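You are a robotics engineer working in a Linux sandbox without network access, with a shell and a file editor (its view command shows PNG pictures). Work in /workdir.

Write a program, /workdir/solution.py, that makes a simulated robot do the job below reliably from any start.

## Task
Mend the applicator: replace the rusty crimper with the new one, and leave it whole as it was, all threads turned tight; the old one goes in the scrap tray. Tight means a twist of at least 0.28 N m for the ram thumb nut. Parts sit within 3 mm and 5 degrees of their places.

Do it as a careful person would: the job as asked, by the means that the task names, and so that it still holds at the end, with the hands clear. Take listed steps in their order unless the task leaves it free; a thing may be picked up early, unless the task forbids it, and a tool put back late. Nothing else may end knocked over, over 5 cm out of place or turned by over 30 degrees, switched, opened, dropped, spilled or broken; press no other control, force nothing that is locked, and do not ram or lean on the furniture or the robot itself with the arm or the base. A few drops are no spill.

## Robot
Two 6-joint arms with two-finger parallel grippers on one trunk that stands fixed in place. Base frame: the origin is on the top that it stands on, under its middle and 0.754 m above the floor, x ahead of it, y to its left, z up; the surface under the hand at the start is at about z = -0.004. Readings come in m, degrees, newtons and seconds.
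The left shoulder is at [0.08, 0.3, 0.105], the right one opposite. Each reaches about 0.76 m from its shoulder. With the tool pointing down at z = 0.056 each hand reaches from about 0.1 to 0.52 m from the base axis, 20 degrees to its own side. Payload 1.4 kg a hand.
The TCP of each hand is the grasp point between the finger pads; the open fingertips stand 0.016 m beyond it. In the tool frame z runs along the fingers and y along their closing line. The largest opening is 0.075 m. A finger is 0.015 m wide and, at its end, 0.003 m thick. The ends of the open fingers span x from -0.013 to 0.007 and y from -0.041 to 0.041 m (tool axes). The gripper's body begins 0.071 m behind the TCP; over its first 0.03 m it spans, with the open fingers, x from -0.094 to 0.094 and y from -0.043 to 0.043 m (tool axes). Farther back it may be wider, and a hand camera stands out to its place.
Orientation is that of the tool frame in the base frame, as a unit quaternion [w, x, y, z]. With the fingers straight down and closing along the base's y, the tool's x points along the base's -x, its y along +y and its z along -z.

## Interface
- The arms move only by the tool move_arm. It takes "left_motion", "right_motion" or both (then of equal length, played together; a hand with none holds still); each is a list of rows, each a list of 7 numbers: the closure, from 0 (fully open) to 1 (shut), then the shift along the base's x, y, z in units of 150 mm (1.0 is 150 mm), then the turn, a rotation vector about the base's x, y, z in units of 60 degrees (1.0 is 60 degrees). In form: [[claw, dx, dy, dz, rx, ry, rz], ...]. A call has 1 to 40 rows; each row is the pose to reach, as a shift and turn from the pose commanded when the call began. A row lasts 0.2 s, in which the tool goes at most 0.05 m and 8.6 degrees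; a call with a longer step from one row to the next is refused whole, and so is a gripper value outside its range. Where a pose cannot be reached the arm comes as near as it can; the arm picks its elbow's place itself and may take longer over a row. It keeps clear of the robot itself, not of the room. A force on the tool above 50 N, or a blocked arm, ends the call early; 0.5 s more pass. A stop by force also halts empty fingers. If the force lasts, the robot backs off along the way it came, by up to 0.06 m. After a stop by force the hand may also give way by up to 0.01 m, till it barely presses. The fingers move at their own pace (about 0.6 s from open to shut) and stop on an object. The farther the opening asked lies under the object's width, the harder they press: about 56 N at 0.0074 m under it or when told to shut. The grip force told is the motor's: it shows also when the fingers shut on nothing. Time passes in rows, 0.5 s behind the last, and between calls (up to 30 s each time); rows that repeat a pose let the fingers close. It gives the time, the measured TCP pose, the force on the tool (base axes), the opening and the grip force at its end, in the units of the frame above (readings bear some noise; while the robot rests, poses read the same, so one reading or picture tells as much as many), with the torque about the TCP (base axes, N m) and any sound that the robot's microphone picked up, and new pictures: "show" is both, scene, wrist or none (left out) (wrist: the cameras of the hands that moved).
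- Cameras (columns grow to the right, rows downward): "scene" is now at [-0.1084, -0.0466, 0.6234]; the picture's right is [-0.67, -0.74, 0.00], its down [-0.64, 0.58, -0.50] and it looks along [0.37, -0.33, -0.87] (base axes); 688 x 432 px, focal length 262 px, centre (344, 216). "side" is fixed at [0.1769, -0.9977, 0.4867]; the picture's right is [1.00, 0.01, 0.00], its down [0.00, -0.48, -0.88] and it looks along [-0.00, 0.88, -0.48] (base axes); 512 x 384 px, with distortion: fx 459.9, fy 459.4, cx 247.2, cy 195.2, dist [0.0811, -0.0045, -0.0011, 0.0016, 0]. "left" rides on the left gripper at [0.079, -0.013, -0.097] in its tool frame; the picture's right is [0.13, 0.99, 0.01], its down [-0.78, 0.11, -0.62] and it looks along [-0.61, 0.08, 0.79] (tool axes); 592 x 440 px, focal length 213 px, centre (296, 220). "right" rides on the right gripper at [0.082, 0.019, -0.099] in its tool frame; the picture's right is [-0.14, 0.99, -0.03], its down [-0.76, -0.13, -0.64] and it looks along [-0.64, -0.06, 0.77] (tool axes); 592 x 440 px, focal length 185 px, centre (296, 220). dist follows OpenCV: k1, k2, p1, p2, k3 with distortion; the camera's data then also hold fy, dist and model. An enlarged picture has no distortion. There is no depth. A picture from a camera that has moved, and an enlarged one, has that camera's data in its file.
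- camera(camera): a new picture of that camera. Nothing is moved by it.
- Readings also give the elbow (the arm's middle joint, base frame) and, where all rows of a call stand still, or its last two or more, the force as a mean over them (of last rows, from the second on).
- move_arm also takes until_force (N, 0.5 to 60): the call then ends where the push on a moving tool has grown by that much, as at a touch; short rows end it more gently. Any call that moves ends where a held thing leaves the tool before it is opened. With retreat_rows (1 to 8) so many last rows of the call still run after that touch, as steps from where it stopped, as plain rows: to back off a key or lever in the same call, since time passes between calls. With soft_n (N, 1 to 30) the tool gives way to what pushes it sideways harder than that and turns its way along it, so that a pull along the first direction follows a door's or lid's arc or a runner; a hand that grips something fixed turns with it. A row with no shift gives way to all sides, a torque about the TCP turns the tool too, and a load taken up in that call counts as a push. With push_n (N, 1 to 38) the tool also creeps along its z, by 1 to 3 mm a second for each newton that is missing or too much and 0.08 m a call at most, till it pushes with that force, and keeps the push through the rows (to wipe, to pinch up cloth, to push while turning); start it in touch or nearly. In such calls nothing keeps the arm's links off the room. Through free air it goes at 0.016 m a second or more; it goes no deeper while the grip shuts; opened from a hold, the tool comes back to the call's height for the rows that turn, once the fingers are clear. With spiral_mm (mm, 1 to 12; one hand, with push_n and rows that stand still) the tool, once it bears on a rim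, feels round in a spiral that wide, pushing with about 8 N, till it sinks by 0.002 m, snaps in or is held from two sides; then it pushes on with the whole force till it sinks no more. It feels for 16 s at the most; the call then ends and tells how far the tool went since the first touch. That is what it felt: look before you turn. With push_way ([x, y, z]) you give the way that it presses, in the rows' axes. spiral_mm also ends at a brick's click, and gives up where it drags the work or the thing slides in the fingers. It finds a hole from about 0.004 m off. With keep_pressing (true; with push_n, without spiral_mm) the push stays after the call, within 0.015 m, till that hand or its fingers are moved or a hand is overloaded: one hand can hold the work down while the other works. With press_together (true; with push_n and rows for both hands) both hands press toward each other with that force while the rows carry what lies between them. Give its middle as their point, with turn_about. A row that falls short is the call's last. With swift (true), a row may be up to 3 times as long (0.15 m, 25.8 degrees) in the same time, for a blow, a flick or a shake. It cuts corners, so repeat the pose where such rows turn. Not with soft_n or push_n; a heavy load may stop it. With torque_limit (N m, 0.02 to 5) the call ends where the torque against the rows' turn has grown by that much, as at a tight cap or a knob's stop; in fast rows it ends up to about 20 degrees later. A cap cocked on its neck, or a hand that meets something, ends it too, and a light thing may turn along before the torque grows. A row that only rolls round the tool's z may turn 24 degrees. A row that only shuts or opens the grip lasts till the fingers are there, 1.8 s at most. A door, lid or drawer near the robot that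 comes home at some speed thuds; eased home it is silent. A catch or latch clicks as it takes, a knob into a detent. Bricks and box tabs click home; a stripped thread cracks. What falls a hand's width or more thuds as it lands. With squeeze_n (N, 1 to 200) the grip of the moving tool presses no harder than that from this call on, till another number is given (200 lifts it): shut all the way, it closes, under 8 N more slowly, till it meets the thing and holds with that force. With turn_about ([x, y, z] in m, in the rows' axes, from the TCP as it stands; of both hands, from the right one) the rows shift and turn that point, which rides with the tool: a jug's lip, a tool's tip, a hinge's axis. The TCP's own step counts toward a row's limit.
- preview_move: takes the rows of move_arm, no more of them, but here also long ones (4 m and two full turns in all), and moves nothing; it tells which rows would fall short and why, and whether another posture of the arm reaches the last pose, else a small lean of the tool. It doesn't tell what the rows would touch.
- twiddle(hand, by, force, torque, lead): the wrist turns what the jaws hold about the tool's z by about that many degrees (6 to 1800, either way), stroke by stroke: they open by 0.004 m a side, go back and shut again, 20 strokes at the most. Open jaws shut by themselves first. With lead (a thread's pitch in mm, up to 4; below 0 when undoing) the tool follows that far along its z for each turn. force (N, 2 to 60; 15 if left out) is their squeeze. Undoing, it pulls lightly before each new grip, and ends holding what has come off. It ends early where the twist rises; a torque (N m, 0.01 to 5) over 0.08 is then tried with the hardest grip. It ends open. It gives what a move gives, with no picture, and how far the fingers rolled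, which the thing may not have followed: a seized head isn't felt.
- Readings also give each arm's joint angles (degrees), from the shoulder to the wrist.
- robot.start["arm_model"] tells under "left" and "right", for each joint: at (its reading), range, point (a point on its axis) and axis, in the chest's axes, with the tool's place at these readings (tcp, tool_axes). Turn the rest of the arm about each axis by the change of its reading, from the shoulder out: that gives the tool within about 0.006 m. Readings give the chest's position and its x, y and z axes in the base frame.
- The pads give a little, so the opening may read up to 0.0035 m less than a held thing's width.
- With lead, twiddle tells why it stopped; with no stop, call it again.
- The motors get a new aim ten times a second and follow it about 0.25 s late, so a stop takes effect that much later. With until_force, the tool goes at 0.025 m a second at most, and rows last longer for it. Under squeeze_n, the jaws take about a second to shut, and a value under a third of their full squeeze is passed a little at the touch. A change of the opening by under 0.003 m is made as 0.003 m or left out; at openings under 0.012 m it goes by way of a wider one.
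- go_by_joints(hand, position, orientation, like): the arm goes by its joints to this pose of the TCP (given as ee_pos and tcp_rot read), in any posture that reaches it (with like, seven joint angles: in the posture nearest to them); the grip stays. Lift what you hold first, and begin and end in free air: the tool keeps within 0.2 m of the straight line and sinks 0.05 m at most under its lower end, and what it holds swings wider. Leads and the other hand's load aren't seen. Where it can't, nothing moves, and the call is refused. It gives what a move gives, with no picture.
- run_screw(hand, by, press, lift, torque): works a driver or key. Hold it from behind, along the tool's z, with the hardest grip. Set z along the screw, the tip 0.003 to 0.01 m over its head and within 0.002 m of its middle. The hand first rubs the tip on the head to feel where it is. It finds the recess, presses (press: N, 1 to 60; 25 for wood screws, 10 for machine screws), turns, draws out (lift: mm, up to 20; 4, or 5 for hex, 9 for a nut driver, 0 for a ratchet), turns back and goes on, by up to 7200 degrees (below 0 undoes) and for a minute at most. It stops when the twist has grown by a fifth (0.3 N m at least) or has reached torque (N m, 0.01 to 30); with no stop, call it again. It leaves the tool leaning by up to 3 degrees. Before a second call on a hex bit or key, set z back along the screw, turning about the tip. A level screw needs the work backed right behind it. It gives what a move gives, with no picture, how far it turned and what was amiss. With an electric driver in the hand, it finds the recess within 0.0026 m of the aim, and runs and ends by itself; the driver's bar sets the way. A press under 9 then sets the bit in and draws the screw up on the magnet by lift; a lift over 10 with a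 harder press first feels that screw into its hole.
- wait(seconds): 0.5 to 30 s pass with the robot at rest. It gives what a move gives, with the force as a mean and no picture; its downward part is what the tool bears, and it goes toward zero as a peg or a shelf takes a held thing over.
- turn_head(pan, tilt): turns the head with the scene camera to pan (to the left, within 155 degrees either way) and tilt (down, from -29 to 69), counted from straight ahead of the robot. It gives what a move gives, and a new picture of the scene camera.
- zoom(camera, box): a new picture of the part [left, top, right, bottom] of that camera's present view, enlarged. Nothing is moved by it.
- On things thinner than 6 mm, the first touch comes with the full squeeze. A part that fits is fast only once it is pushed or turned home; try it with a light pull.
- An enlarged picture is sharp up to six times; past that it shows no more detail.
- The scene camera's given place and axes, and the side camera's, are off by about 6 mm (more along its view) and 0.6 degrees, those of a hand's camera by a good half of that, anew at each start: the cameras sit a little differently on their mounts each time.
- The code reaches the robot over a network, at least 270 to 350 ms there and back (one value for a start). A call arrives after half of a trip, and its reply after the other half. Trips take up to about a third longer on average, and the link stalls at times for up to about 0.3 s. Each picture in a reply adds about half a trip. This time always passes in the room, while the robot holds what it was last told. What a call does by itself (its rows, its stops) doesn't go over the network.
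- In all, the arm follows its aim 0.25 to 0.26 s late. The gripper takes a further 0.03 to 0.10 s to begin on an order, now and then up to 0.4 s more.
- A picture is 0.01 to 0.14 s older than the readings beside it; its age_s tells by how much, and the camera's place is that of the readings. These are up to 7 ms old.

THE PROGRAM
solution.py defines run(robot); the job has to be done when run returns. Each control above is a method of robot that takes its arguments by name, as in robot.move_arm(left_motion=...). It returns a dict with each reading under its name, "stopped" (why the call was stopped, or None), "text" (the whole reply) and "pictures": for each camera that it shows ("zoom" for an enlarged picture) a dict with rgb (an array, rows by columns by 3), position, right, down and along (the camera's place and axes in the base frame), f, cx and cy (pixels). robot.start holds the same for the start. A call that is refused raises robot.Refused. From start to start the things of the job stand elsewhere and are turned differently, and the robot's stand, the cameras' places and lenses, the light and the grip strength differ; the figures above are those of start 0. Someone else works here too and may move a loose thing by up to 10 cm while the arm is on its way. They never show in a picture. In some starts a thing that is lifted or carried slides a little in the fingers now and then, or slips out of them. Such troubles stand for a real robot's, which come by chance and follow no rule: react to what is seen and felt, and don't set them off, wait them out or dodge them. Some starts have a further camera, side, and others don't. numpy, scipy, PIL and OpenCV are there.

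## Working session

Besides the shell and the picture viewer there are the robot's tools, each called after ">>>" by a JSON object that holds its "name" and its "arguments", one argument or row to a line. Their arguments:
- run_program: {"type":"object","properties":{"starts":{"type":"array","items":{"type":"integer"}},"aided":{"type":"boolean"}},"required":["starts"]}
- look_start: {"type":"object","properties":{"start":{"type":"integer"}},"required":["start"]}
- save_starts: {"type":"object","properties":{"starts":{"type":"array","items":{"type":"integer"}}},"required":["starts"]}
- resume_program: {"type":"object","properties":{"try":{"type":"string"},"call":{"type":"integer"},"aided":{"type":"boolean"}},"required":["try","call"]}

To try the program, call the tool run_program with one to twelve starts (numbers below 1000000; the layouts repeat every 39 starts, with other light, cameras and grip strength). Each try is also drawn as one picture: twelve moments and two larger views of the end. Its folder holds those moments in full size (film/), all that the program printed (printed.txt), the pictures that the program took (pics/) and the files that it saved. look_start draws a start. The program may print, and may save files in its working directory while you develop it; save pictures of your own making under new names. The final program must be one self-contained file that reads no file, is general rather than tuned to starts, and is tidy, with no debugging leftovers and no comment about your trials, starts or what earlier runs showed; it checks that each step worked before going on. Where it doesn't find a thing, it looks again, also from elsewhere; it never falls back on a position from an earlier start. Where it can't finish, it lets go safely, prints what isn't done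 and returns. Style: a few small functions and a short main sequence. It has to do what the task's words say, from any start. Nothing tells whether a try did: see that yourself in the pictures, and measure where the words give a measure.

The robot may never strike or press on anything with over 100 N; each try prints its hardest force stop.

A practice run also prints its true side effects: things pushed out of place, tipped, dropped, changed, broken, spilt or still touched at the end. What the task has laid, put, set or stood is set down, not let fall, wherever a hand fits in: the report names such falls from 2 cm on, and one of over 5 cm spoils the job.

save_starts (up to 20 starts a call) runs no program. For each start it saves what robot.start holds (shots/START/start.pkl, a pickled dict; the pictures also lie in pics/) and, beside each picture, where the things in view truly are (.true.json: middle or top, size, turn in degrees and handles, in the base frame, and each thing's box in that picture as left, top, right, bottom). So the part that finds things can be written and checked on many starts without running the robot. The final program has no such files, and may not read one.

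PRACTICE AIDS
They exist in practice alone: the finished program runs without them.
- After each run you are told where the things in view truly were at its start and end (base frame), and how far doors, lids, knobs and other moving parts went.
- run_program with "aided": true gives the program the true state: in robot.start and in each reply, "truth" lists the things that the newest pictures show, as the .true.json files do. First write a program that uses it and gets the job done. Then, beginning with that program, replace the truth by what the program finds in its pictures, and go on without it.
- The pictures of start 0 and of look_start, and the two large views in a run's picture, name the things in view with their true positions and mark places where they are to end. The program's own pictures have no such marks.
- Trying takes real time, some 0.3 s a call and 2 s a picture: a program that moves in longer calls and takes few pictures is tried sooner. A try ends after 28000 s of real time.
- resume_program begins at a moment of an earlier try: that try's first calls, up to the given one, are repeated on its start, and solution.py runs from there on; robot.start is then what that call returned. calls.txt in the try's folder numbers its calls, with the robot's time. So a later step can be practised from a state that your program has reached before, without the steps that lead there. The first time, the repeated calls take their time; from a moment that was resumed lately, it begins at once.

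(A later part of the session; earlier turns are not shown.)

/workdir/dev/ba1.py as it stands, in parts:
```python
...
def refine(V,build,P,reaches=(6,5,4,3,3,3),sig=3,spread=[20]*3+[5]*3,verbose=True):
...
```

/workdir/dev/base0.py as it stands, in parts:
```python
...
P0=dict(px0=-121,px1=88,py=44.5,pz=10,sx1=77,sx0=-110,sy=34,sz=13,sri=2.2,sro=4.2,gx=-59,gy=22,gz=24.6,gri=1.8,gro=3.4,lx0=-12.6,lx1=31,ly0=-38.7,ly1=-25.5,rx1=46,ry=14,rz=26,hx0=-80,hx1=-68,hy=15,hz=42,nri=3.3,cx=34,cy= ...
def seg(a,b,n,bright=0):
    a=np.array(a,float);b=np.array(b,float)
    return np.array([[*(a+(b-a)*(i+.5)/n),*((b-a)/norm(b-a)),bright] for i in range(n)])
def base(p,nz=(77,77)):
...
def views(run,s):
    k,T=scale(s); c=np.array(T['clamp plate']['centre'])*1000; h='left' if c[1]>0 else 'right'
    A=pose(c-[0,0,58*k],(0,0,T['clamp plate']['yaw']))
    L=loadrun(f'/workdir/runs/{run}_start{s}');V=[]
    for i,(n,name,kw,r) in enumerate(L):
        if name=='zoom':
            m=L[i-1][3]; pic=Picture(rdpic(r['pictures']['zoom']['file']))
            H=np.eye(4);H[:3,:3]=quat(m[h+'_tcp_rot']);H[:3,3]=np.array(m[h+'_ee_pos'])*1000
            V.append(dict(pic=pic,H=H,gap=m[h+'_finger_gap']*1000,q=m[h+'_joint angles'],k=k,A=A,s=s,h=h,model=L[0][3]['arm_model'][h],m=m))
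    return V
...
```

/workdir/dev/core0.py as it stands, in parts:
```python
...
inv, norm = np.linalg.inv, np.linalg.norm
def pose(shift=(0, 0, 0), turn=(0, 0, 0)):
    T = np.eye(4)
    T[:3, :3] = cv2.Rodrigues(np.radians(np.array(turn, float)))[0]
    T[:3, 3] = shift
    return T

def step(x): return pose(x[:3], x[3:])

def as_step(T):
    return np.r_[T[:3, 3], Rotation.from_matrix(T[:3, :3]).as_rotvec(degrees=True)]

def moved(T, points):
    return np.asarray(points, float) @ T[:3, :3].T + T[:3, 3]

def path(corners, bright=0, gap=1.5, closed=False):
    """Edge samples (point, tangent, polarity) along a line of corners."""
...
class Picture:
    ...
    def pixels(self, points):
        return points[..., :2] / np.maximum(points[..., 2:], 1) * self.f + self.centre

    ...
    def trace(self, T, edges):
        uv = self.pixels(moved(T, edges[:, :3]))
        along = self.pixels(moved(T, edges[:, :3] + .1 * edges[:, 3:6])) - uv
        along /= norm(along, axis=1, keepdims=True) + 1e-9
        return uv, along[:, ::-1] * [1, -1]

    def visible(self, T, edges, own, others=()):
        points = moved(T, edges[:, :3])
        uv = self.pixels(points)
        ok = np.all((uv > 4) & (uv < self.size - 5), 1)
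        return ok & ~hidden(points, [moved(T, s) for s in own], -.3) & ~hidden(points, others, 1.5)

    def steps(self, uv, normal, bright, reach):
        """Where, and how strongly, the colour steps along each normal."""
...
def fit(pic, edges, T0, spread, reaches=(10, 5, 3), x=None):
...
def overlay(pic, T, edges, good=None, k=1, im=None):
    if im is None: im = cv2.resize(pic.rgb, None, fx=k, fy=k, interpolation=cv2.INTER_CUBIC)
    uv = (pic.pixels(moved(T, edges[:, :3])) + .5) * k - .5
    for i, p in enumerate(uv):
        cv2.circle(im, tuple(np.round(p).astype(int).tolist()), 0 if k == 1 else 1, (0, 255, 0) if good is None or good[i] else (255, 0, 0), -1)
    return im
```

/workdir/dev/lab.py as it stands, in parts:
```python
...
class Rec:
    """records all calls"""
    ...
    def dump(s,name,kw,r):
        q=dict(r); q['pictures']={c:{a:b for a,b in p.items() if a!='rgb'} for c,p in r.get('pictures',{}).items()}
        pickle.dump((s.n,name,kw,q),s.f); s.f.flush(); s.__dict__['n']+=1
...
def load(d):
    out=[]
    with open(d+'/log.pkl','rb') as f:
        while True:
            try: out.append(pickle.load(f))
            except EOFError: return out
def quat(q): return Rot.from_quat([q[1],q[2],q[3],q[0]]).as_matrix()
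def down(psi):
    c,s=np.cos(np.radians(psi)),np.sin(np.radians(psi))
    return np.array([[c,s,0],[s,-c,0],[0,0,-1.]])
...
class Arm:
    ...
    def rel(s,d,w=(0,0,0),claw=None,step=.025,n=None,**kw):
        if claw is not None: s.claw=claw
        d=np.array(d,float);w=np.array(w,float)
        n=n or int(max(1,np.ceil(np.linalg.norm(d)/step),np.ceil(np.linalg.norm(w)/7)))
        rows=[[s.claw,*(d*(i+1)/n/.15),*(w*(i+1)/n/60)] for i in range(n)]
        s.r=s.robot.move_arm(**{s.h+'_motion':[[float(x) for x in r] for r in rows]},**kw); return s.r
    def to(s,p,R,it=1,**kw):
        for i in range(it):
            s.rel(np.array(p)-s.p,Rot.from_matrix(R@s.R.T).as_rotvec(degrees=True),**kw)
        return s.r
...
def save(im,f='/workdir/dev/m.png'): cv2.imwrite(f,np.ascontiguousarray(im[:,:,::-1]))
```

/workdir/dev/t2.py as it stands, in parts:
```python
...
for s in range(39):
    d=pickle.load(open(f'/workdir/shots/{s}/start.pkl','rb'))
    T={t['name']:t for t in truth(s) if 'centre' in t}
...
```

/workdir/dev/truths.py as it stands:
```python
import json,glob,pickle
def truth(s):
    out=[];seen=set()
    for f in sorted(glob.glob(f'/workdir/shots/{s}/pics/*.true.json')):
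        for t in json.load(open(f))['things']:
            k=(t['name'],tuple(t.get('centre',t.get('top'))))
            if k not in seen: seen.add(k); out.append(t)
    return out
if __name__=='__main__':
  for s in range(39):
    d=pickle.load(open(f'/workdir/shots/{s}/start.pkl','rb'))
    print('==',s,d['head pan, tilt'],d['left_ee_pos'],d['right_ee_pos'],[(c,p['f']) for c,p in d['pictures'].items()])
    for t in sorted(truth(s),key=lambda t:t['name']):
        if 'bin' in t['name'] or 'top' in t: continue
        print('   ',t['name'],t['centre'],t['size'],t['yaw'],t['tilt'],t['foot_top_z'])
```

```bash
cd /workdir/dev; cat > kin0.py <<'E'
from base0 import *
PN=dict(P0,px0=-120,px1=90,py=45,pz=9,sx1=78,sx0=-108,sy=34,sz=13.95,sri=2.05,sro=3.7,gx=-58,gy=21.5,gz=25.05,gri=1.6,gro=3.15,lx0=-12.05,lx1=32.05,ly0=-38.5,ly1=-25.4,rx1=47.5,ry=14.1,rz=25,hx0=-77,hx1=-65,hy=14.1,hz=38.3,nri=3.1,cx=34.1,cy=13)
NZ={0:(76.9,77.1),4:(77,77.3),5:(77,77),7:(77.9,77.9)}
J6=[0,1,3,4,5,6]
def fk(model,q):
    T=np.eye(4);ax=[]
    for j in J6:
        a=np.array(model['axis'][j]);a=a/norm(a);p=1000*np.array(model['point'][j])+[0,0,105]
        ax.append((moved(T,p),T[:3,:3]@a))
        T=T@pose(p,a*(q[j]-model['at'][j]))@pose(-p)
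    H=np.eye(4);H[:3,:3]=Rotation.from_matrix(np.array(model['tool_axes']).T).as_matrix();H[:3,3]=1000*np.array(model['tcp'])+[0,0,105]
    return T@H,ax
if __name__=='__main__':
  V=pickle.load(open('v005b.pkl','rb'))
  np.set_printoptions(precision=2,suppress=True,linewidth=200)
  rng=np.random.default_rng(0)
  for v in V:
    G,S=base(PN,NZ[v['s']]);E=np.vstack([G[g] for g in('plate','sin','gin','label','nin','head')])
    e=E[v['pic'].visible(v['T'],E,S,v['oth'])]
    f=fit(v['pic'],e,v['T'],[20]*3+[5]*3,(5,3,3))
    n=0
    while f['support']<.85 and n<30:
        n+=1;g=fit(v['pic'],e,f['T']@step(rng.normal(size=6)*2),[20]*3+[5]*3,(20,10,5,3,3))
        if g['support']>f['support']: f=g
    v['T']=f['T'];v['fit']=f
  pickle.dump(V,open('v005c.pkl','wb'))
  print(min(v['fit']['support'] for v in V))
E
python3 kin0.py; cat > kin1.py <<'E'
from kin0 import *
V=pickle.load(open('v005c.pkl','rb'))
np.set_printoptions(precision=2,suppress=True,linewidth=200)
for s in(0,4,5,7):
    W=[v for v in V if v['s']==s]
    for v in W: v['fk'],v['ax']=fk(v['model'],v['q'])
    print('start',s,'fk err',np.std([as_step(inv(v['fk'])@v['H']) for v in W],0),'meas sd',np.sqrt(np.diag(inv(W[2]['fit']['info']))))
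    M=np.mean([as_step(inv(v['H'])@v['pic'].pose) for v in W],0);M=step(M)
    def res(x,full=False):
        o=[]
        for v in W:
            D=np.eye(4)
            for j,(p,a) in enumerate(v['ax']):
                com=v['ax'][5][0]
                tq=np.cross(com-p,[0,0,-1])@a/250
                D=D@pose(p,a*(x[j]+x[17+j]*tq+x[23+j]*(v['q'][J6[j]]-W[0]['q'][J6[j]])/100))@pose(-p)
            C=D@v['pic'].pose@inv(M)@step(x[6:12])@M
            A=v['A']@pose(x[12:15],(0,0,x[15]));k=v['k']*(1+x[16]/100)
            T=v['T'].copy();T[:3,3]*=k
            o.append(as_step(inv(A@pose((0,0,70)))@C@T@pose((0,0,70))))
        o=np.array(o)
        return o if full else np.r_[(o/[.3,.3,.3,.12,.12,.12]).ravel(),x/sd]
    for name,sd in (('off',np.r_[[2]*6,[4]*3,[.4]*3,20,20,20,3,5,[1e-3]*12]),('off+grav',np.r_[[2]*6,[4]*3,[.4]*3,20,20,20,3,5,[2]*6,[1e-3]*6]),('all',np.r_[[2]*6,[4]*3,[.4]*3,20,20,20,3,5,[2]*6,[1]*6])):
        r=least_squares(res,np.zeros(29));x=r.x
        print(' ',name,np.std(res(x,True),0),'off',x[:6],'mount',x[6:12],'A',x[12:17],'' if name=='off' else x[17:])
    if s in(7,): print(res(x,True))
E
python3 kin1.py
```

```text
0.8881118881118881
start 0 fk err [0.21 0.17 0.17 0.05 0.06 0.04] meas sd [0.07 0.09 0.22 0.14 0.12 0.06]
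  off [0.63 0.27 0.28 0.14 0.23 0.14] off [-0.14 -0.62  1.1   1.99 -0.63 -4.06] mount [ 3.39 -2.35  1.04  0.21  0.16 -0.14] A [  0.49 -12.34  -1.81   0.59   0.46] 
  off+grav [0.62 0.25 0.25 0.14 0.24 0.14] off [-0.14 -1.38  0.15  1.96 -0.63 -4.07] mount [ 2.95 -2.41  0.28  0.21  0.14 -0.13] A [  0.29 -13.12  -0.6    0.59   0.1 ] [-0.    0.72  1.17  0.2  -0.02 -0.   -0.    0.    0.   -0.    0.   -0.  ]
  all [0.62 0.22 0.24 0.13 0.23 0.12] off [-0.15 -1.07 -0.46  2.54 -0.63 -4.09] mount [ 3.2  -2.39  0.17  0.2   0.16 -0.13] A [  0.62 -11.96   2.12   0.62   0.27] [-0.    0.65  0.87  0.13 -0.04 -0.   -0.55  0.12  0.32 -0.69  0.04 -0.08]
start 4 fk err [0.19 0.2  0.18 0.07 0.05 0.07] meas sd [0.09 0.06 0.16 0.1  0.11 0.06]
  off [0.32 0.27 0.37 0.11 0.17 0.14] off [ 0.39 -0.61  1.38  1.92  2.19  0.34] mount [-0.21 -0.18  0.99  0.49 -0.29 -0.01] A [ -2.15 -13.73  -0.95   0.43   0.63] 
  off+grav [0.3  0.25 0.35 0.11 0.17 0.14] off [ 0.38 -1.37  0.32  1.95  2.19  0.31] mount [-0.6  -0.13  0.04  0.48 -0.3  -0.01] A [ -1.93 -14.53   0.69   0.41   0.3 ] [-0.    0.65  1.23  0.39  0.06 -0.   -0.    0.    0.   -0.   -0.   -0.  ]
  all [0.27 0.19 0.36 0.1  0.17 0.09] off [ 0.35 -0.81 -0.01  2.34  2.19  0.22] mount [-0.2  -0.19 -0.6   0.49 -0.28 -0.01] A [ -2.47 -12.49   2.83   0.34   0.6 ] [-0.    0.52  0.64  0.06  0.04  0.   -0.92  0.13  0.51 -0.12 -0.04 -0.13]
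start 5 fk err [0.28 0.26 0.19 0.05 0.06 0.04] meas sd [0.07 0.08 0.21 0.15 0.11 0.06]
  off [0.62 0.3  0.4  0.13 0.18 0.13] off [ 0.02 -0.18  1.18  2.19  1.83  1.75] mount [-2.98  3.34  1.43 -0.01  0.48 -0.11] A [ -1.79 -13.6   -0.58   0.52   0.45] 
  off+grav [0.59 0.27 0.4  0.13 0.16 0.13] off [ 0.05 -1.51  0.64  2.3   1.85  1.85] mount [-3.59  3.42  0.12  0.01  0.47 -0.11] A [ -2.57 -15.46   2.31   0.6   -0.03] [ 0.    0.8   0.92  0.07  0.26  0.   -0.    0.    0.   -0.   -0.   -0.  ]
  all [0.59 0.27 0.4  0.12 0.15 0.12] off [ 0.07 -1.36  0.2   2.88  1.85  1.9 ] mount [-3.75  3.44  0.1   0.01  0.48 -0.11] A [ -2.36 -15.09   5.42   0.64  -0.15] [-0.    0.71  0.65 -0.28  0.25 -0.   -0.38  0.17  0.01 -0.92 -0.25 -0.01]
start 7 fk err [0.17 0.2  0.19 0.07 0.05 0.09] meas sd [0.12 0.07 0.21 0.11 0.11 0.07]
  off [0.44 0.19 0.14 0.11 0.19 0.12] off [-0.26 -0.79  1.46 -4.17 -0.59  0.95] mount [ 2.69 -0.71 -3.    0.11 -0.01  0.01] A [ 0.79 11.08 -5.52  0.43  0.39] 
  off+grav [0.44 0.18 0.12 0.09 0.19 0.12] off [-0.27 -1.53  0.51 -4.19 -0.59  0.93] mount [ 2.25 -0.78 -1.88  0.11 -0.03  0.01] A [ 0.56 10.14 -6.08  0.43  0.03] [-0.    0.6   1.19  0.02  0.64 -0.   -0.    0.    0.   -0.   -0.   -0.  ]
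  all [0.43 0.18 0.12 0.09 0.19 0.11] off [-0.27 -1.34  0.35 -4.   -0.59  0.93] mount [ 1.87 -0.84 -1.51  0.11 -0.02  0.01] A [ 0.57 10.28 -4.75  0.44 -0.27] [ 0.    0.38  1.15  0.01  0.63 -0.   -0.37  0.11 -0.31 -0.69 -0.64 -0.05]
[[ 0.67 -0.18  0.14  0.1   0.05 -0.01]
 [ 0.54 -0.28 -0.14  0.06 -0.16 -0.23]
 [ 0.12  0.19  0.18 -0.18 -0.28 -0.01]
 [-0.56  0.38 -0.02 -0.17 -0.22  0.19]
 [ 0.12  0.14 -0.06 -0.18  0.29  0.  ]
 [-0.49 -0.05  0.02 -0.03  0.23  0.11]
 [ 0.67 -0.3  -0.    0.01 -0.01 -0.17]
 [-0.78  0.17 -0.03 -0.05  0.15  0.08]
 [ 0.41 -0.04 -0.11  0.05  0.07 -0.13]
 [-0.29  0.16  0.17  0.1   0.13  0.11]
 [-0.05 -0.03  0.05 -0.02  0.08 -0.01]
 [-0.04 -0.19  0.05 -0.04  0.14  0.02]
 [-0.04 -0.04 -0.26 -0.16 -0.33 -0.03]
 [-0.42 -0.01  0.1  -0.08 -0.2   0.1 ]
 [ 0.14  0.07 -0.1  -0.    0.04 -0.02]]
```

```bash
cd /workdir/dev
cat > fing1.py <<'E'
from base0 import *
F0=dict(ax=-46,ay=0,az=-28,bx=-21,bz=2,cx=-8.5,cz=16,dx=2.5,dz=16,ex=3,ey=3,ez=15.5,fx=1,fy=8.6,fz=-10,gx=12,gy=25,gz=-60,py=0)
def fing(P,gap):
    globals().update(P)
    c=np.array([(ax,ay,az),(bx,py,bz),(cx,py,cz),(dx,py,dz),(ex,ey,ez),(fx,fy,fz),(gx,gy,gz)])
    e=np.vstack([seg(c[i],c[i+1],n,1) for i,n in enumerate((14,12,10,4,24,24))]);e[:,1]+=gap/2
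    return np.vstack([e,e*[1,-1,1,1,-1,1,-1]])
lab=np.tile(np.repeat(np.arange(6),(14,12,10,4,24,24)),2);side=np.repeat([1,-1],88)
groups=[]
for s in(0,4,5,7): groups.append([(v['pic'],v['H'],v['gap']) for v in views('005',s)[:3]])
for s in range(39):
    d=pickle.load(open(f'/workdir/shots/{s}/start.pkl','rb'))
    for h in('left','right'):
        H=np.eye(4);H[:3,:3]=quat(d[h+'_tcp_rot']);H[:3,3]=np.array(d[h+'_ee_pos'])*1000
        groups.append([(Picture(d['pictures'][h]),H,d[h+'_finger_gap']*1000)])
np.set_printoptions(precision=2,suppress=True,linewidth=200)
Ms=np.array([as_step(inv(g[0][1])@g[0][0].pose) for g in groups]);print(Ms[:,:3].min(0),Ms[:,:3].max(0))
P=dict(F0);names=list(P);X=np.zeros((len(groups),6))
for reach in(8,6,5,4,3,3,2,2,2):
    A=np.eye(len(names))/25;b=A@np.array([F0[n]-P[n] for n in names]);sup=[];keep=[]
    for gi,g in enumerate(groups):
        R=[];JX=[];JP=[]
        for pic,H,gap in g:
            M=inv(H)@pic.pose; ok=(lab>2)|(gap/2-side*M[1,3]>10)
            e=fing(P,gap)[ok];T=lambda x:step(x)@inv(M)
            uv,nrm=pic.trace(T(X[gi]),e);rr=int(reach*pic.f/200)
            where,st=pic.steps(uv,nrm,e[:,6],rr)
            w=st/(1+(where/(rr*.6))**2)**2;k=w.argmax(1);i=np.arange(len(e));w=np.sqrt(w[i,k]);tg=uv+nrm*where[i,k][:,None]
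            off=lambda x,e:((pic.pixels(moved(T(x),e[:,:3]))-tg)*nrm).sum(1)*w
            r=off(X[gi],e);R.append(r);sup.append(np.mean((abs(where[i,k])<1)&(w>.1)))
            JX.append(np.array([(off(X[gi]+.01*u,e)-r)/.01 for u in np.eye(6)]).T)
            JP.append(np.array([(off(X[gi],fing(dict(P,**{n:P[n]+.01}),gap)[ok])-r)/.01 for n in names]).T)
        sd=np.array([3,3,3,.35,.35,.35])*2
        r=np.r_[np.concatenate(R),X[gi]/sd];Jx=np.vstack(JX+[np.diag(1/sd)]);Jp=np.vstack(JP+[np.zeros((6,len(names)))])
        K=np.linalg.pinv(Jx);keep.append((K@r,K@Jp));Jp=Jp-Jx@K@Jp
        A+=Jp.T@Jp;b-=Jp.T@r
    d=np.linalg.solve(A,b)
    for n,x in zip(names,d):P[n]+=x
    for gi,(a,B) in enumerate(keep):X[gi]-=a+B@d
    print(round(np.mean(sup),2),end=' ')
print({n:round(float(v),2) for n,v in P.items()});print(X.mean(0),X.std(0),np.array(sup[:12]))
for gi in range(4):
    M=inv(groups[gi][0][1])@groups[gi][0][0].pose;print(as_step(M@inv(step(X[gi]))@inv(M)))
ims=[]
for gi,j in((1,0),(1,2),(3,1)):
    pic,H,gap=groups[gi][j];ims.append(overlay(pic,step(X[gi])@inv(pic.pose)@H,fing(P,gap)))
save(np.hstack(ims))
E
python3 fing1.py
```

```text
[ 73.85 -21.84 -99.84] [ 89.59  22.81 -93.32]
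0.2 0.45 0.59 0.69 0.75 0.77 0.78 0.79 0.8 {'ax': -43.68, 'ay': 1.27, 'az': -29.9, 'bx': -17.89, 'bz': 0.98, 'cx': -5.01, 'cz': 15.21, 'dx': 5.56, 'dz': 14.91, 'ex': 6.77, 'ey': 2.04, 'ez': 13.67, 'fx': 7.44, 'fy': 6.52, 'fz': -14.26, 'gx': 9.73, 'gy': 23.96, 'gz': -60.5, 'py': -0.11}
[ 0.83 -0.22 -0.65 -0.07  0.02 -0.03] [2.13 1.91 3.44 0.36 0.49 0.32] [0.49 0.33 0.59 0.38 0.34 0.65 0.3  0.34 0.69 0.47 0.31 0.74]
[ 2.91 -2.57  0.35 -0.23  1.56 -0.38]
[-1.14  0.19  2.32  0.9   0.41  0.25]
[-3.53  3.51  4.52  0.22  1.48  0.02]
[ 1.78 -1.17 -2.94 -0.67  0.46 -0.4 ]
```

View /workdir/dev/m.png

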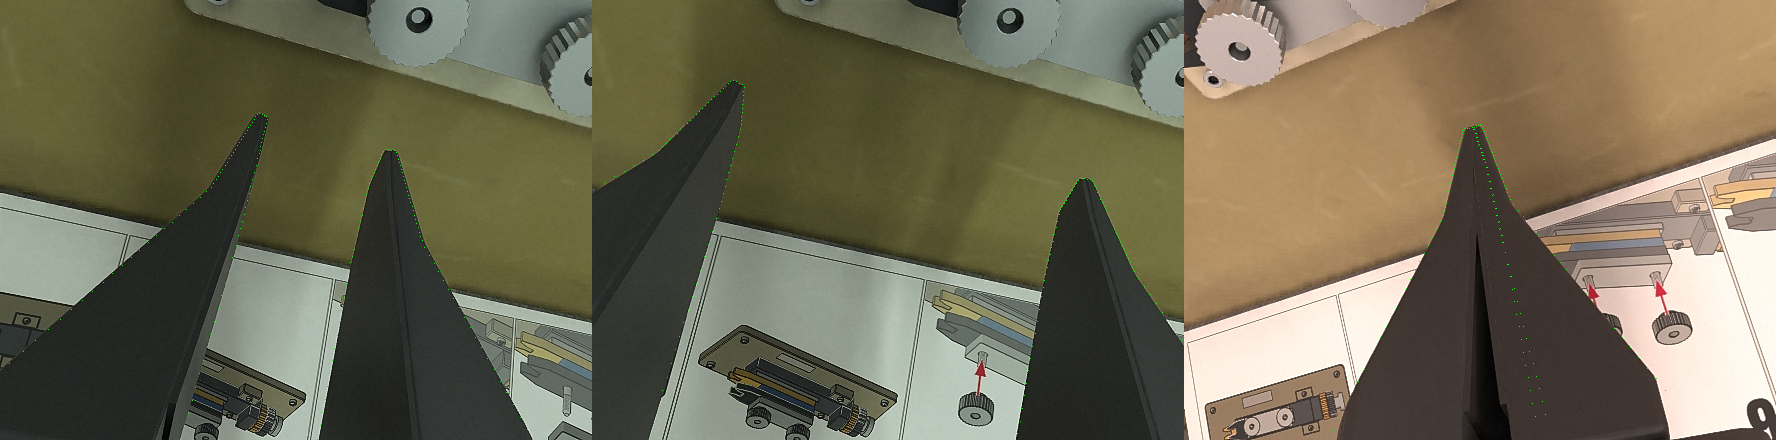

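```bash
cd /workdir/dev; python3 - <<'E'
s=open('fing1.py').read()
s=s.replace("ok=(lab>2)|(gap/2-side*M[1,3]>10)","ok=(lab>2)|((gap/2-side*M[1,3]>10)&(gap>10))")
s=s.replace("F0=dict(ax=-46,ay=0,az=-28,bx=-21,bz=2,cx=-8.5,cz=16,dx=2.5,dz=16,ex=3,ey=3,ez=15.5,fx=1,fy=8.6,fz=-10,gx=12,gy=25,gz=-60,py=0)","F0=dict(ax=-43,ay=1.2,az=-30,bx=-17,bz=1,cx=-4.3,cz=15,dx=6,dz=15,ex=7,ey=2,ez=13.5,fx=8,fy=6.5,fz=-14.5,gx=10,gy=24,gz=-60,py=0,shut=0,mid=0)")
s=s.replace("e[:,1]+=gap/2","e[:,1]+=gap/2+(shut if gap<5 else mid if gap<40 else 0)")
s=s.replace("X=np.zeros((len(groups),6))","X=np.zeros((len(groups),6))\nfor gi,m in enumerate(([2.95,-2.41,.28,.21,.14,-.13],[-.6,-.13,.04,.48,-.3,0],[-3.59,3.42,.12,0,.47,-.11],[2.25,-.78,-1.88,.11,-.03,0])):\n    M=inv(groups[gi][0][1])@groups[gi][0][0].pose;X[gi]=as_step(inv(M)@inv(step(m))@M)")
s=s.replace("(8,6,5,4,3,3,2,2,2)","(8,8,8,8,6,6,6,5,5,4,4,3,3,3,2,2,2,2)")
open('fing1.py','w').write(s)
E
python3 fing1.py
```

```text
[ 73.85 -21.84 -99.84] [ 89.59  22.81 -93.32]
0.22 0.67 0.81 0.86 0.87 0.88 0.88 0.89 0.89 0.89 0.89 0.89 0.89 0.89 0.89 0.89 0.89 0.89 {'ax': -42.91, 'ay': 1.44, 'az': -30.06, 'bx': -16.21, 'bz': -0.04, 'cx': -3.84, 'cz': 13.59, 'dx': 6.63, 'dz': 13.43, 'ex': 6.91, 'ey': 2.32, 'ez': 13.58, 'fx': 7.2, 'fy': 7.13, 'fz': -13.75, 'gx': 7.41, 'gy': 25.93, 'gz': -59.19, 'py': -0.29, 'shut': -0.65, 'mid': 0.2}
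[ 0.82  0.01 -0.05 -0.01  0.07  0.01] [1.99 1.84 3.37 0.22 0.19 0.23] [0.94 0.88 0.82 0.91 0.91 0.76 0.93 0.91 0.8  0.92 0.89 0.83]
[ 3.71 -2.49 -0.43  0.16  0.   -0.23]
[-0.35  0.08  1.33  0.38 -0.48 -0.02]
[-2.75  3.5   3.47 -0.11  0.44 -0.11]
[ 2.61 -0.97 -3.82  0.01 -0.34 -0.08]
```

```bash
cd /workdir/dev; python3 - <<'E'
s=open('fing1.py').read()
s=s.replace("(shut if gap<5 else mid if gap<40 else 0)","(shut if gap<5 else 0)")
s=s.replace("(v['pic'],v['H'],v['gap']) for v in views('005',s)[:3]","(v['pic'],v['H'],g) for v,g in zip(views('005',s)[:3],(26.25,0,75))").replace("d[h+'_finger_gap']*1000","75")
open('fing1.py','w').write(s)
E
python3 fing1.py
```

```text
[ 73.85 -21.84 -99.84] [ 89.59  22.81 -93.32]
0.22 0.67 0.8 0.85 0.87 0.88 0.88 0.88 0.89 0.89 0.89 0.89 0.89 0.89 0.89 0.89 0.89 0.89 {'ax': -43.98, 'ay': 1.87, 'az': -29.09, 'bx': -17.28, 'bz': 0.96, 'cx': -4.76, 'cz': 14.76, 'dx': 5.84, 'dz': 14.61, 'ex': 6.12, 'ey': 2.79, 'ez': 14.76, 'fx': 6.44, 'fy': 7.65, 'fz': -12.94, 'gx': 6.64, 'gy': 26.68, 'gz': -58.89, 'py': 0.14, 'shut': -1.09, 'mid': 0.0}
[ 0.82  0.04  0.15 -0.01  0.07  0.01] [1.99 1.87 3.39 0.22 0.19 0.24] [0.94 0.88 0.81 0.92 0.89 0.77 0.93 0.89 0.8  0.91 0.88 0.83]
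[ 3.8  -2.31 -0.45  0.19 -0.05 -0.21]
[-0.12 -0.11  1.05  0.35 -0.58 -0.06]
[-2.12  3.35  2.69 -0.1   0.39 -0.1 ]
[ 2.95 -0.69 -4.37 -0.06 -0.26 -0.12]
```

```bash
cd /workdir
cat > solution.py <<'E'
import sys; sys.path.insert(0,'/workdir/dev')
from lab import *
np.set_printoptions(precision=1,suppress=True,linewidth=250)
def run(robot):
    robot=Rec(robot)
    a=Arm(robot,'left')
    a.to([.26,.3,.12],down(90))
    p0=a.p
    o=[]
    for i in range(6):
        a.r=robot.wait(seconds=.5); o.append((a.p-p0)*1000)
    print('wait',np.array(o).T)
    for ax in range(3):
        p0=a.p;o=[];c=0
        for d in [.5]*8+[-.5]*12:
            a.rel(np.eye(3)[ax]*d/1000);c+=d
            o.append([c,*((a.p-p0)*1000),a.r['left_force'][ax]])
        print(np.array(o).T)
E
```

```text
(no output)
```

>>> {"name": "run_program", "arguments": {
  "starts": [2],
  "aided": true
}}

```text
start 2: the program ran to its end; ended at 74 s after 67 calls; force stops 0; side effects: none; picture: runs/006_start2/film.png
truly, at the start (base frame, m): crimper middle [0.302, 0.143, 0.01], turned 82.0 degrees; blue spacer middle [0.242, 0.331, 0.036], turned -92.0 degrees; outer punch middle [0.242, 0.317, 0.044], turned -92.0 degrees; clamp plate middle [0.242, 0.331, 0.052], turned -92.0 degrees; ram thumb nut middle [0.243, 0.356, 0.064], turned 61.0 degrees; ram thumb nut middle [0.242, 0.305, 0.065], turned 104.0 degrees; rusty crimper middle [0.242, 0.314, 0.028], turned -92.0 degrees; scrap tray top [0.119, 0.499, -0.003], turned -51.0 degrees; leaflet middle [0.521, 0.331, 0.121], turned -92.0 degrees; crimper rest middle [0.315, 0.13, -0.001], turned -108.0 degrees; anvils bin middle [0.607, -0.311, 0.051], turned -91.0 degrees; dowels bin middle [0.612, -0.149, 0.051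], turned -91.0 degrees; scrap tray middle [0.119, 0.499, 0.007], turned -51.0 degrees; spacers bin middle [0.617, 0.013, 0.051], turned -92.0 degrees; guides bin middle [0.637, 0.624, 0.051], turned -92.0 degrees
truly, at the end (base frame, m): crimper middle [0.302, 0.143, 0.01], turned 82.0 degrees; blue spacer middle [0.242, 0.331, 0.036], turned -92.0 degrees; outer punch middle [0.242, 0.317, 0.044], turned -92.0 degrees; clamp plate middle [0.242, 0.331, 0.052], turned -92.0 degrees; ram thumb nut middle [0.243, 0.356, 0.064], turned 61.0 degrees; ram thumb nut middle [0.242, 0.305, 0.065], turned 104.0 degrees; rusty crimper middle [0.242, 0.314, 0.028], turned -92.0 degrees; scrap tray top [0.119, 0.499, -0.003], turned -51.0 degrees; crimper rest middle [0.315, 0.13, -0.001], turned -108.0 degrees; anvils bin middle [0.607, -0.311, 0.051], turned -91.0 degrees; leaflet middle [0.521, 0.331, 0.121], turned -92.0 degrees; scrap tray middle [0.119, 0.499, 0.007], turned -51.0 degrees; dowels bin middle [0.612, -0.149, 0.051], turned -91.0 degrees; spacers bin middle [0.617, 0.013, 0.051], turned -92.0 degrees
wait [[-0.1 -0.1 -0.1 -0.1 -0.1 -0.1]
 [ 0.1  0.1  0.1  0.1  0.1  0.1]
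 [ 0.   0.   0.   0.   0.   0. ]]
[[ 0.5  1.   1.5  2.   2.5  3.   3.5  4.   3.5  3.   2.5  2.   1.5  1.   0.5  0.  -0.5 -1.  -1.5 -2. ]
 [ 0.   0.2  0.4  0.3  0.3  0.3  0.4  0.4  0.3  0.4  0.3 -0.2 -0.1 -0.5 -0.5 -0.5 -0.5 -0.8 -0.8 -0.8]
 [ 0.1  0.3  0.2 -0.6 -0.4 -0.4 -0.6 -0.2 -0.4 -0.3 -0.5 -0.5 -0.5 -0.9 -0.9 -0.9 -0.8 -0.9 -0.9 -0.9]
 [ 0.  -0.1  0.  -0.1 -0.1 -0.1 -0.1 -0.3 -0.3 -0.2 -0.2 -0.1 -0.1  0.1  0.1  0.1  0.4  0.9  0.9  0.9]
 [ 1.2  1.2  2.5 -0.1 -0.7 -0.8 -0.3  0.  -1.  -0.3  1.1  0.   1.4  1.9  0.4  0.9  2.   1.   1.8  2.5]]
[[ 0.5  1.   1.5  2.   2.5  3.   3.5  4.   3.5  3.   2.5  2.   1.5  1.   0.5  0.  -0.5 -1.  -1.5 -2. ]
 [ 0.  -1.2 -1.1 -1.2 -1.1 -1.5 -1.5 -1.4 -1.5 -1.5 -1.5 -1.4 -1.5 -1.5 -1.5 -1.6 -1.6 -1.8 -2.1 -2.1]
 [ 0.   0.9  0.9  1.1  1.5  1.4  1.4  2.   1.8  1.8  1.2  1.2  1.   0.8  0.4  0.   0.  -0.2 -1.7 -2. ]
 [ 0.  -0.7 -0.7 -0.4 -0.4 -0.9 -0.9 -0.9 -0.7 -0.7 -0.7 -0.8 -0.7 -0.7 -0.7 -0.7 -0.7 -0.8 -0.8 -0.8]
 [ 1.5 -0.1 -0.2 -0.1 -1.2 -0.3  0.4 -0.7 -0.5 -0.5  0.8 -0.1  0.   0.3  1.6  0.4  0.7  1.4  1.   1.7]]
[[ 0.5  1.   1.5  2.   2.5  3.   3.5  4.   3.5  3.   2.5  2.   1.5  1.   0.5  0.  -0.5 -1.  -1.5 -2. ]
 [ 0.  -0.6 -0.6 -1.3 -1.7 -2.3 -3.3 -3.3 -3.3 -3.2 -3.  -3.1 -2.9 -2.9 -2.5 -1.7 -1.8 -1.8 -1.6 -1.6]
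 [ 0.  -0.2 -0.2  0.   0.5  0.4  0.5  0.5  0.5  0.4  0.3  0.3  0.4  0.4  0.1  0.2  0.1  0.1  0.   0. ]
 [ 0.   0.  -0.1  0.1  0.2  0.4  0.2  0.2  0.2  0.1  0.1  0.1  0.1  0.1  0.1 -0.1 -0.1 -0.1 -0.7 -1.2]
 [ 0.  -0.4 -1.3 -0.9 -1.7 -1.6 -0.9 -1.5 -2.1 -1.   0.1 -0.8  0.6 -0.4  0.9  1.5  0.5  0.1  1.3  1. ]]
```

```bash
cd /workdir/dev; cat > fric.py <<'E'
from kin0 import *
from lab import load
import sys
np.set_printoptions(precision=2,suppress=True,linewidth=200)
def ik(model,H,q):
    q=np.array(q,float)
    for i in range(6):
        T,ax=fk(model,q)
        J=np.array([np.r_[np.cross(a,T[:3,3]-p)*np.pi/180,a] for p,a in ax]).T
        q[J6]+=np.linalg.solve(J,np.r_[H[:3,3]-T[:3,3],Rotation.from_matrix(H[:3,:3]@T[:3,:3].T).as_rotvec(degrees=True)])
    return q[J6]
def rd(m,h):
    H=np.eye(4);H[:3,:3]=quat(m[h+'_tcp_rot']);H[:3,3]=np.array(m[h+'_ee_pos'])*1000;return H
def series(run,h):
    L=load(run);model=L[0][3]['arm_model'][h];C=rd(L[0][3],h);out=[]
    for n,name,kw,r in L:
        if name=='move_arm':
            row=np.array(kw[h+'_motion'][-1]);C=C.copy();C[:3,3]+=row[1:4]*150;C[:3,:3]=pose(turn=row[4:]*60)[:3,:3]@C[:3,:3]
            q=r[h+'_joint angles'];out.append((ik(model,C,q),ik(model,rd(r,h),q),rd(r,h)[:3,3]-C[:3,3]))
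    return [np.array(x) for x in zip(*out)]
if __name__=='__main__':
    c,m,e=series('/workdir/runs/005_start4','left')
    for i in range(3,len(c)): print(np.round(c[i]-c[i-1],1),m[i]-c[i],np.round(e[i],1))
    c,m,e=series('/workdir/runs/006_start2','left')
    for i in range(40,len(c),2): print(c[i]-c[0],m[i]-c[0])
E
python3 fric.py
```

```text
[ 0.  0.  0. -0.  0.  0.] [-0.31  0.66 -0.51 -0.04 -0.23 -0.42] [ 2.6  0.8 -0.5]
[-11.4  -3.1   0.5   2.4   0.2 -12.3] [ 0.38  0.79 -0.55 -0.13  0.02  0.24] [ 3.5 -0.9 -0.7]
[-0.6 -0.1  0.   0.1 -0.2 -0.5] [ 0.31  0.74 -0.64 -0.01  0.14  0.36] [ 3.2 -0.4 -0.1]
[  6.9  -3.8  12.5  -8.6  -0.1 -38.3] [-0.29  0.44 -0.26  0.12  0.06  0.48] [ 0.2  1.  -0.3]
[ 0.6  0.3 -0.3 -0.3  0.1 -0.2] [-0.52  0.07  0.05  0.13 -0.09  0.09] [-1.2  1.5 -0.4]
[  2.9  -6.6   7.5  -0.8  -0.  -41.9] [-0.38  0.84 -0.65  0.38 -0.06  0.1 ] [0.9 1.2 0.1]
[ 0.  -0.8  0.7 -0.3  0.2  0.2] [-0.38  0.8  -0.62  0.4  -0.22 -0.03] [0.8 0.7 0. ]
[-0.   0.1 -9.1  9.1  0.2  0.1] [-0.38  0.55  0.94 -0.6  -0.22 -0.17] [-1.   0.7 -6.1]
[ 0.   0.2 -1.6  1.  -0.   0.1] [-0.26  0.28  0.93 -0.72 -0.15 -0.02] [-0.5  0.5 -5.1]
[-29.7   9.2   1.9 -10.7  -0.2 -19.5] [ 0.06 -0.22  0.66  0.4   0.27  0.  ] [-4.3 -1.9 -2.1]
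[-0.2  1.4  4.  -5.7 -0.2  0.1] [ 0.16  0.29 -1.15  0.33  0.51 -0.03] [3.4 2.8 4.4]
[-0.  -0.7 -4.8  5.5  0.  -0. ] [-0.04  1.05  0.38 -0.3   0.41 -0.  ] [-1.2  0.9 -5.9]
[ 1.3 -2.7 -2.2  4.7  0.7 40.9] [-0.08  0.75  0.39 -0.2  -0.12 -0.25] [-0.4 -0.2 -4.4]
[-0.6  0.2  0.1 -0.1 -0.3 -0.3] [-0.    0.65  0.12  0.09 -0.04 -0.04] [-0.5 -0.4 -2.8]
[19.5  3.8  1.6 -4.8  0.6 59.4] [-0.34 -0.45 -0.38  0.24 -0.48 -0.53] [0.7 0.4 3. ]
[-0.1  0.8  0.8 -0.6 -0.3  0.1] [-0.2  -0.54 -0.37  0.14 -0.16 -0.3 ] [1.1 0.7 3.2]
[  1.    6.2 -17.4  11.4  -0.3   0.9] [-0.05 -0.73  0.98 -0.6   0.16 -0.17] [-1.9  0.5 -1.2]
[-0.1  0.4 -1.5  0.7 -0.3 -0.1] [-0.05 -0.33  0.56 -0.43 -0.05 -0.31] [-0.6  0.2 -1.1]
[ -3.7 -17.8  25.   -7.3   0.2  -3.5] [ 0.51  0.53 -0.44  0.32 -0.15  0.43] [ 1.1 -2.   0.5]
[-0.6 -0.8  0.9 -0.6  0.1 -0.8] [ 0.33  0.24 -0.42  0.37 -0.2   0.57] [ 0.7 -1.8  1.2]
[-4.8 10.5 -8.3 -1.8  0.1 39.9] [ 0.12  0.09  0.37  0.25 -0.2  -0.57] [-2.6 -1.5 -1.4]
[ 0.1 -0.1 -0.6  0.  -0.1  1. ] [ 0.24  0.05  0.59  0.19 -0.1  -0.4 ] [-3.2 -2.  -2.2]
[-5.4 -4.9  6.3 -1.3  0.4 39.6] [ 0.1   0.15 -0.12 -0.01 -0.15 -0.68] [ 0.3 -0.5  0.1]
[-0.4 -0.3  0.9 -0.  -0.5 -0.2] [ 0.1   0.33 -0.45  0.19  0.32 -0.32] [0.6 1.  0.6]
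[-0.  -0.4 -8.6  8.9 -0.5 -0.4] [ 0.36  0.53  0.44 -0.22  0.18  0.12] [-0.3 -1.  -3.7]
[-0.3 -0.2 -0.9  0.4  0.1 -0.5] [ 0.38  0.66  0.43 -0.27  0.04  0.42] [ 0.5 -1.3 -4. ]
[32.4 -4.1 12.2 -8.   0.6 32.1] [-0.59  0.07 -0.2   0.07 -0.71 -0.84] [0.4 0.  1.2]
[ 0.6  1.4  4.6 -5.3  0.3  0.9] [-0.22 -0.48 -0.23 -0.22 -0.34 -0.45] [ 2.  -0.5  2.9]
[-0.  -0.7 -5.9  6.7  0.  -0. ] [-0.29  0.35  0.88 -0.69 -0.38 -0.35] [-1.1  0.1 -4.8]
[ -3.2  -1.1  -3.2   3.5  -0.8 -43.3] [ 0.11  0.49  0.66 -0.47  0.35  0.48] [-0.3  0.5 -4.4]
[-0.  -0.1  0.2 -0.1 -0.3 -0.5] [ 0.12  0.17  0.52 -0.42  0.33  0.05] [-0.3  0.6 -2.9]
[-16.1  11.6 -16.    5.3  -0.  -65.7] [ 0.39 -0.32  0.75 -0.33  0.08  0.41] [-1.4 -1.8 -1.9]
[-0.3  0.   0.1 -0.5  0.3 -0.4] [ 0.05 -0.12  0.51  0.11 -0.19  0.39] [-2.3 -1.5 -1.4]
[ 0.67 -0.34  0.25  0.09 -0.    0.67] [ 0.31 -0.1  -0.03 -0.1  -0.28  0.31]
[ 0.67 -0.34  0.02  0.32 -0.    0.67] [ 0.5  -0.03 -0.05  0.05 -0.16  0.5 ]
[ 0.67 -0.34 -0.21  0.55 -0.    0.67] [ 0.41 -0.14 -0.01  0.17 -0.26  0.41]
[ 0.67 -0.33 -0.44  0.77 -0.    0.67] [ 0.44 -0.05 -0.11  0.54 -0.17  0.44]
[ 0.67 -0.33 -0.67  1.   -0.    0.67] [ 0.44 -0.12 -0.01  0.67 -0.21  0.44]
[ 0.67 -0.33 -0.44  0.77 -0.    0.67] [ 0.46 -0.1  -0.01  0.64 -0.21  0.46]
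[ 0.67 -0.34 -0.21  0.55 -0.    0.67] [ 0.48 -0.07 -0.03  0.63 -0.21  0.48]
[ 0.67 -0.34  0.02  0.32 -0.    0.67] [ 0.39 -0.12 -0.01  0.57 -0.27  0.39]
[ 0.67 -0.34  0.25  0.09 -0.    0.67] [ 0.35 -0.08 -0.01  0.27 -0.29  0.43]
[ 0.67 -0.34  0.47 -0.14 -0.    0.67] [ 0.38 -0.09  0.    0.27 -0.29  0.46]
[ 0.67 -0.34  0.7  -0.36 -0.    0.67] [ 0.4  -0.04  0.22  0.01 -0.29  0.48]
```

```bash
cd /workdir; cat > solution.py <<'E'
import sys; sys.path.insert(0,'/workdir/dev')
from lab import *
from kin0 import fk,J6,as_step
np.set_printoptions(precision=1,suppress=True,linewidth=250)
def run(robot):
    robot=Rec(robot)
    a=Arm(robot,'left');model=robot.start['arm_model']['left']
    a.to([.26,.3,.12],down(90))
    play=np.array([.4,.6,.75,.45,.35,.5])
    def dither(d,amps):
        T,ax=fk(model,a.r['left_joint angles'])
        J=np.array([np.r_[np.cross(x,T[:3,3]-p)*np.pi/180,x] for p,x in ax]).T
        w=J@(play*[1,1,-1,1,1,1])
        rows=[[0,*((np.r_[d,0,0,0]+w*k)/[150,150,150,60,60,60])] for k in amps]
        a.r=robot.move_arm(left_motion=[[float(x) for x in r] for r in rows])
    rng=np.random.default_rng(0)
    for name,amps in (('A',[2,2,-1.7,-1.7,1.45,1.45,-1.25,-1.25,1.1,1.1,-.95,-.95,.8,.8,-.6,-.6,.4,.4,0]),('B',[3*(-.87)**i for i in range(14)]+[0])):
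        dither([0,0,0],amps);p0=a.p;c=np.zeros(3);o=[]
        for i in range(12):
            d=rng.normal(size=3)*2*(i>3);c+=d
            dither(d,amps);o.append((a.p-p0)*1000-c)
        print(name,np.array(o).T,np.round(np.std(o,0),2).tolist())
    o=[]
    for i in range(12):
        a.rel([0,0,0]);o.append((a.p-p0)*1000-c)
    print('null',np.array(o).T)
    o=[]
    for i in range(8):
        a.r=robot.move_arm(left_motion=[[0,.02*k,.03*k,.1*k,.03*k,.03*k,.06*k] for k in(1,1,.8,.6,.4,.2,.1,0)]);o.append((a.p-p0)*1000-c)
    print('approach',np.array(o).T)
E
```

```text
(no output)
```

>>> {"name": "run_program", "arguments": {
  "starts": [2],
  "aided": true
}}

```text
start 2: the program ran to its end; ended at 146 s after 47 calls; force stops 0; side effects: none; picture: runs/007_start2/film.png
truly, at the start (base frame, m): crimper middle [0.302, 0.143, 0.01], turned 82.0 degrees; blue spacer middle [0.242, 0.331, 0.036], turned -92.0 degrees; outer punch middle [0.242, 0.317, 0.044], turned -92.0 degrees; clamp plate middle [0.242, 0.331, 0.052], turned -92.0 degrees; ram thumb nut middle [0.243, 0.356, 0.064], turned 61.0 degrees; ram thumb nut middle [0.242, 0.305, 0.065], turned 104.0 degrees; rusty crimper middle [0.242, 0.314, 0.028], turned -92.0 degrees; scrap tray top [0.119, 0.499, -0.003], turned -51.0 degrees; leaflet middle [0.521, 0.331, 0.121], turned -92.0 degrees; crimper rest middle [0.315, 0.13, -0.001], turned -108.0 degrees; anvils bin middle [0.607, -0.311, 0.051], turned -91.0 degrees; dowels bin middle [0.612, -0.149, 0.051], turned -91.0 degrees; scrap tray middle [0.119, 0.499, 0.007], turned -51.0 degrees; spacers bin middle [0.617, 0.013, 0.051], turned -92.0 degrees; guides bin middle [0.637, 0.624, 0.051], turned -92.0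 degrees
truly, at the end (base frame, m): crimper middle [0.302, 0.143, 0.01], turned 82.0 degrees; blue spacer middle [0.242, 0.331, 0.036], turned -92.0 degrees; outer punch middle [0.242, 0.317, 0.044], turned -92.0 degrees; clamp plate middle [0.242, 0.331, 0.052], turned -92.0 degrees; ram thumb nut middle [0.243, 0.356, 0.064], turned 61.0 degrees; ram thumb nut middle [0.242, 0.305, 0.065], turned 104.0 degrees; rusty crimper middle [0.242, 0.314, 0.028], turned -92.0 degrees; scrap tray top [0.119, 0.499, -0.003], turned -51.0 degrees; crimper rest middle [0.315, 0.13, -0.001], turned -108.0 degrees; anvils bin middle [0.607, -0.311, 0.051], turned -91.0 degrees; scrap tray middle [0.119, 0.499, 0.007], turned -51.0 degrees; leaflet middle [0.521, 0.331, 0.121], turned -92.0 degrees; dowels bin middle [0.612, -0.149, 0.051], turned -91.0 degrees; spacers bin middle [0.617, 0.013, 0.051], turned -92.0 degrees
A [[ 0.2  0.5 -0.8  0.6  0.4  0.4 -0.1  0.4 -0.3 -0.3  0.1 -0.7]
 [ 0.1  0.   0.4 -0.4 -0.1 -0.4 -0.9 -0.1 -0.6  0.1  0.1 -0. ]
 [ 0.4  0.1  0.3  0.7  0.7  0.3  0.3  0.5 -0.2  0.   0.   0.4]] [0.45, 0.34, 0.26]
B [[-0.1  0.1  0.1 -0.4  0.1  0.   0.4  0.7 -0.1  0.2  0.4  0.6]
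 [-0.4 -0.7 -1.2 -1.6 -0.4 -0.1 -0.6 -0.4 -0.4 -0.4 -0.2 -0.5]
 [ 0.1 -0.2 -0.5 -0.2  0.1 -0.2 -0.2  0.5 -0.3 -0.1  0.8  0.5]] [0.3, 0.4, 0.39]
null [[ 0.5  0.5  0.5  0.5  0.5  0.5  0.5  0.5  0.5  0.5  0.5  0.5]
 [-0.3 -0.3 -0.3 -0.3 -0.3 -0.3 -0.3 -0.3 -0.3 -0.3 -0.3 -0.3]
 [ 0.5  0.5  0.5  0.5  0.5  0.5  0.5  0.5  0.5  0.5  0.5  0.5]]
approach [[1.9 1.4 0.7 0.7 1.4 1.4 1.4 1.1]
 [0.4 0.8 0.7 1.2 1.4 0.6 1.  0.8]
 [1.9 1.5 1.7 1.5 2.4 2.  1.7 1.1]]
```

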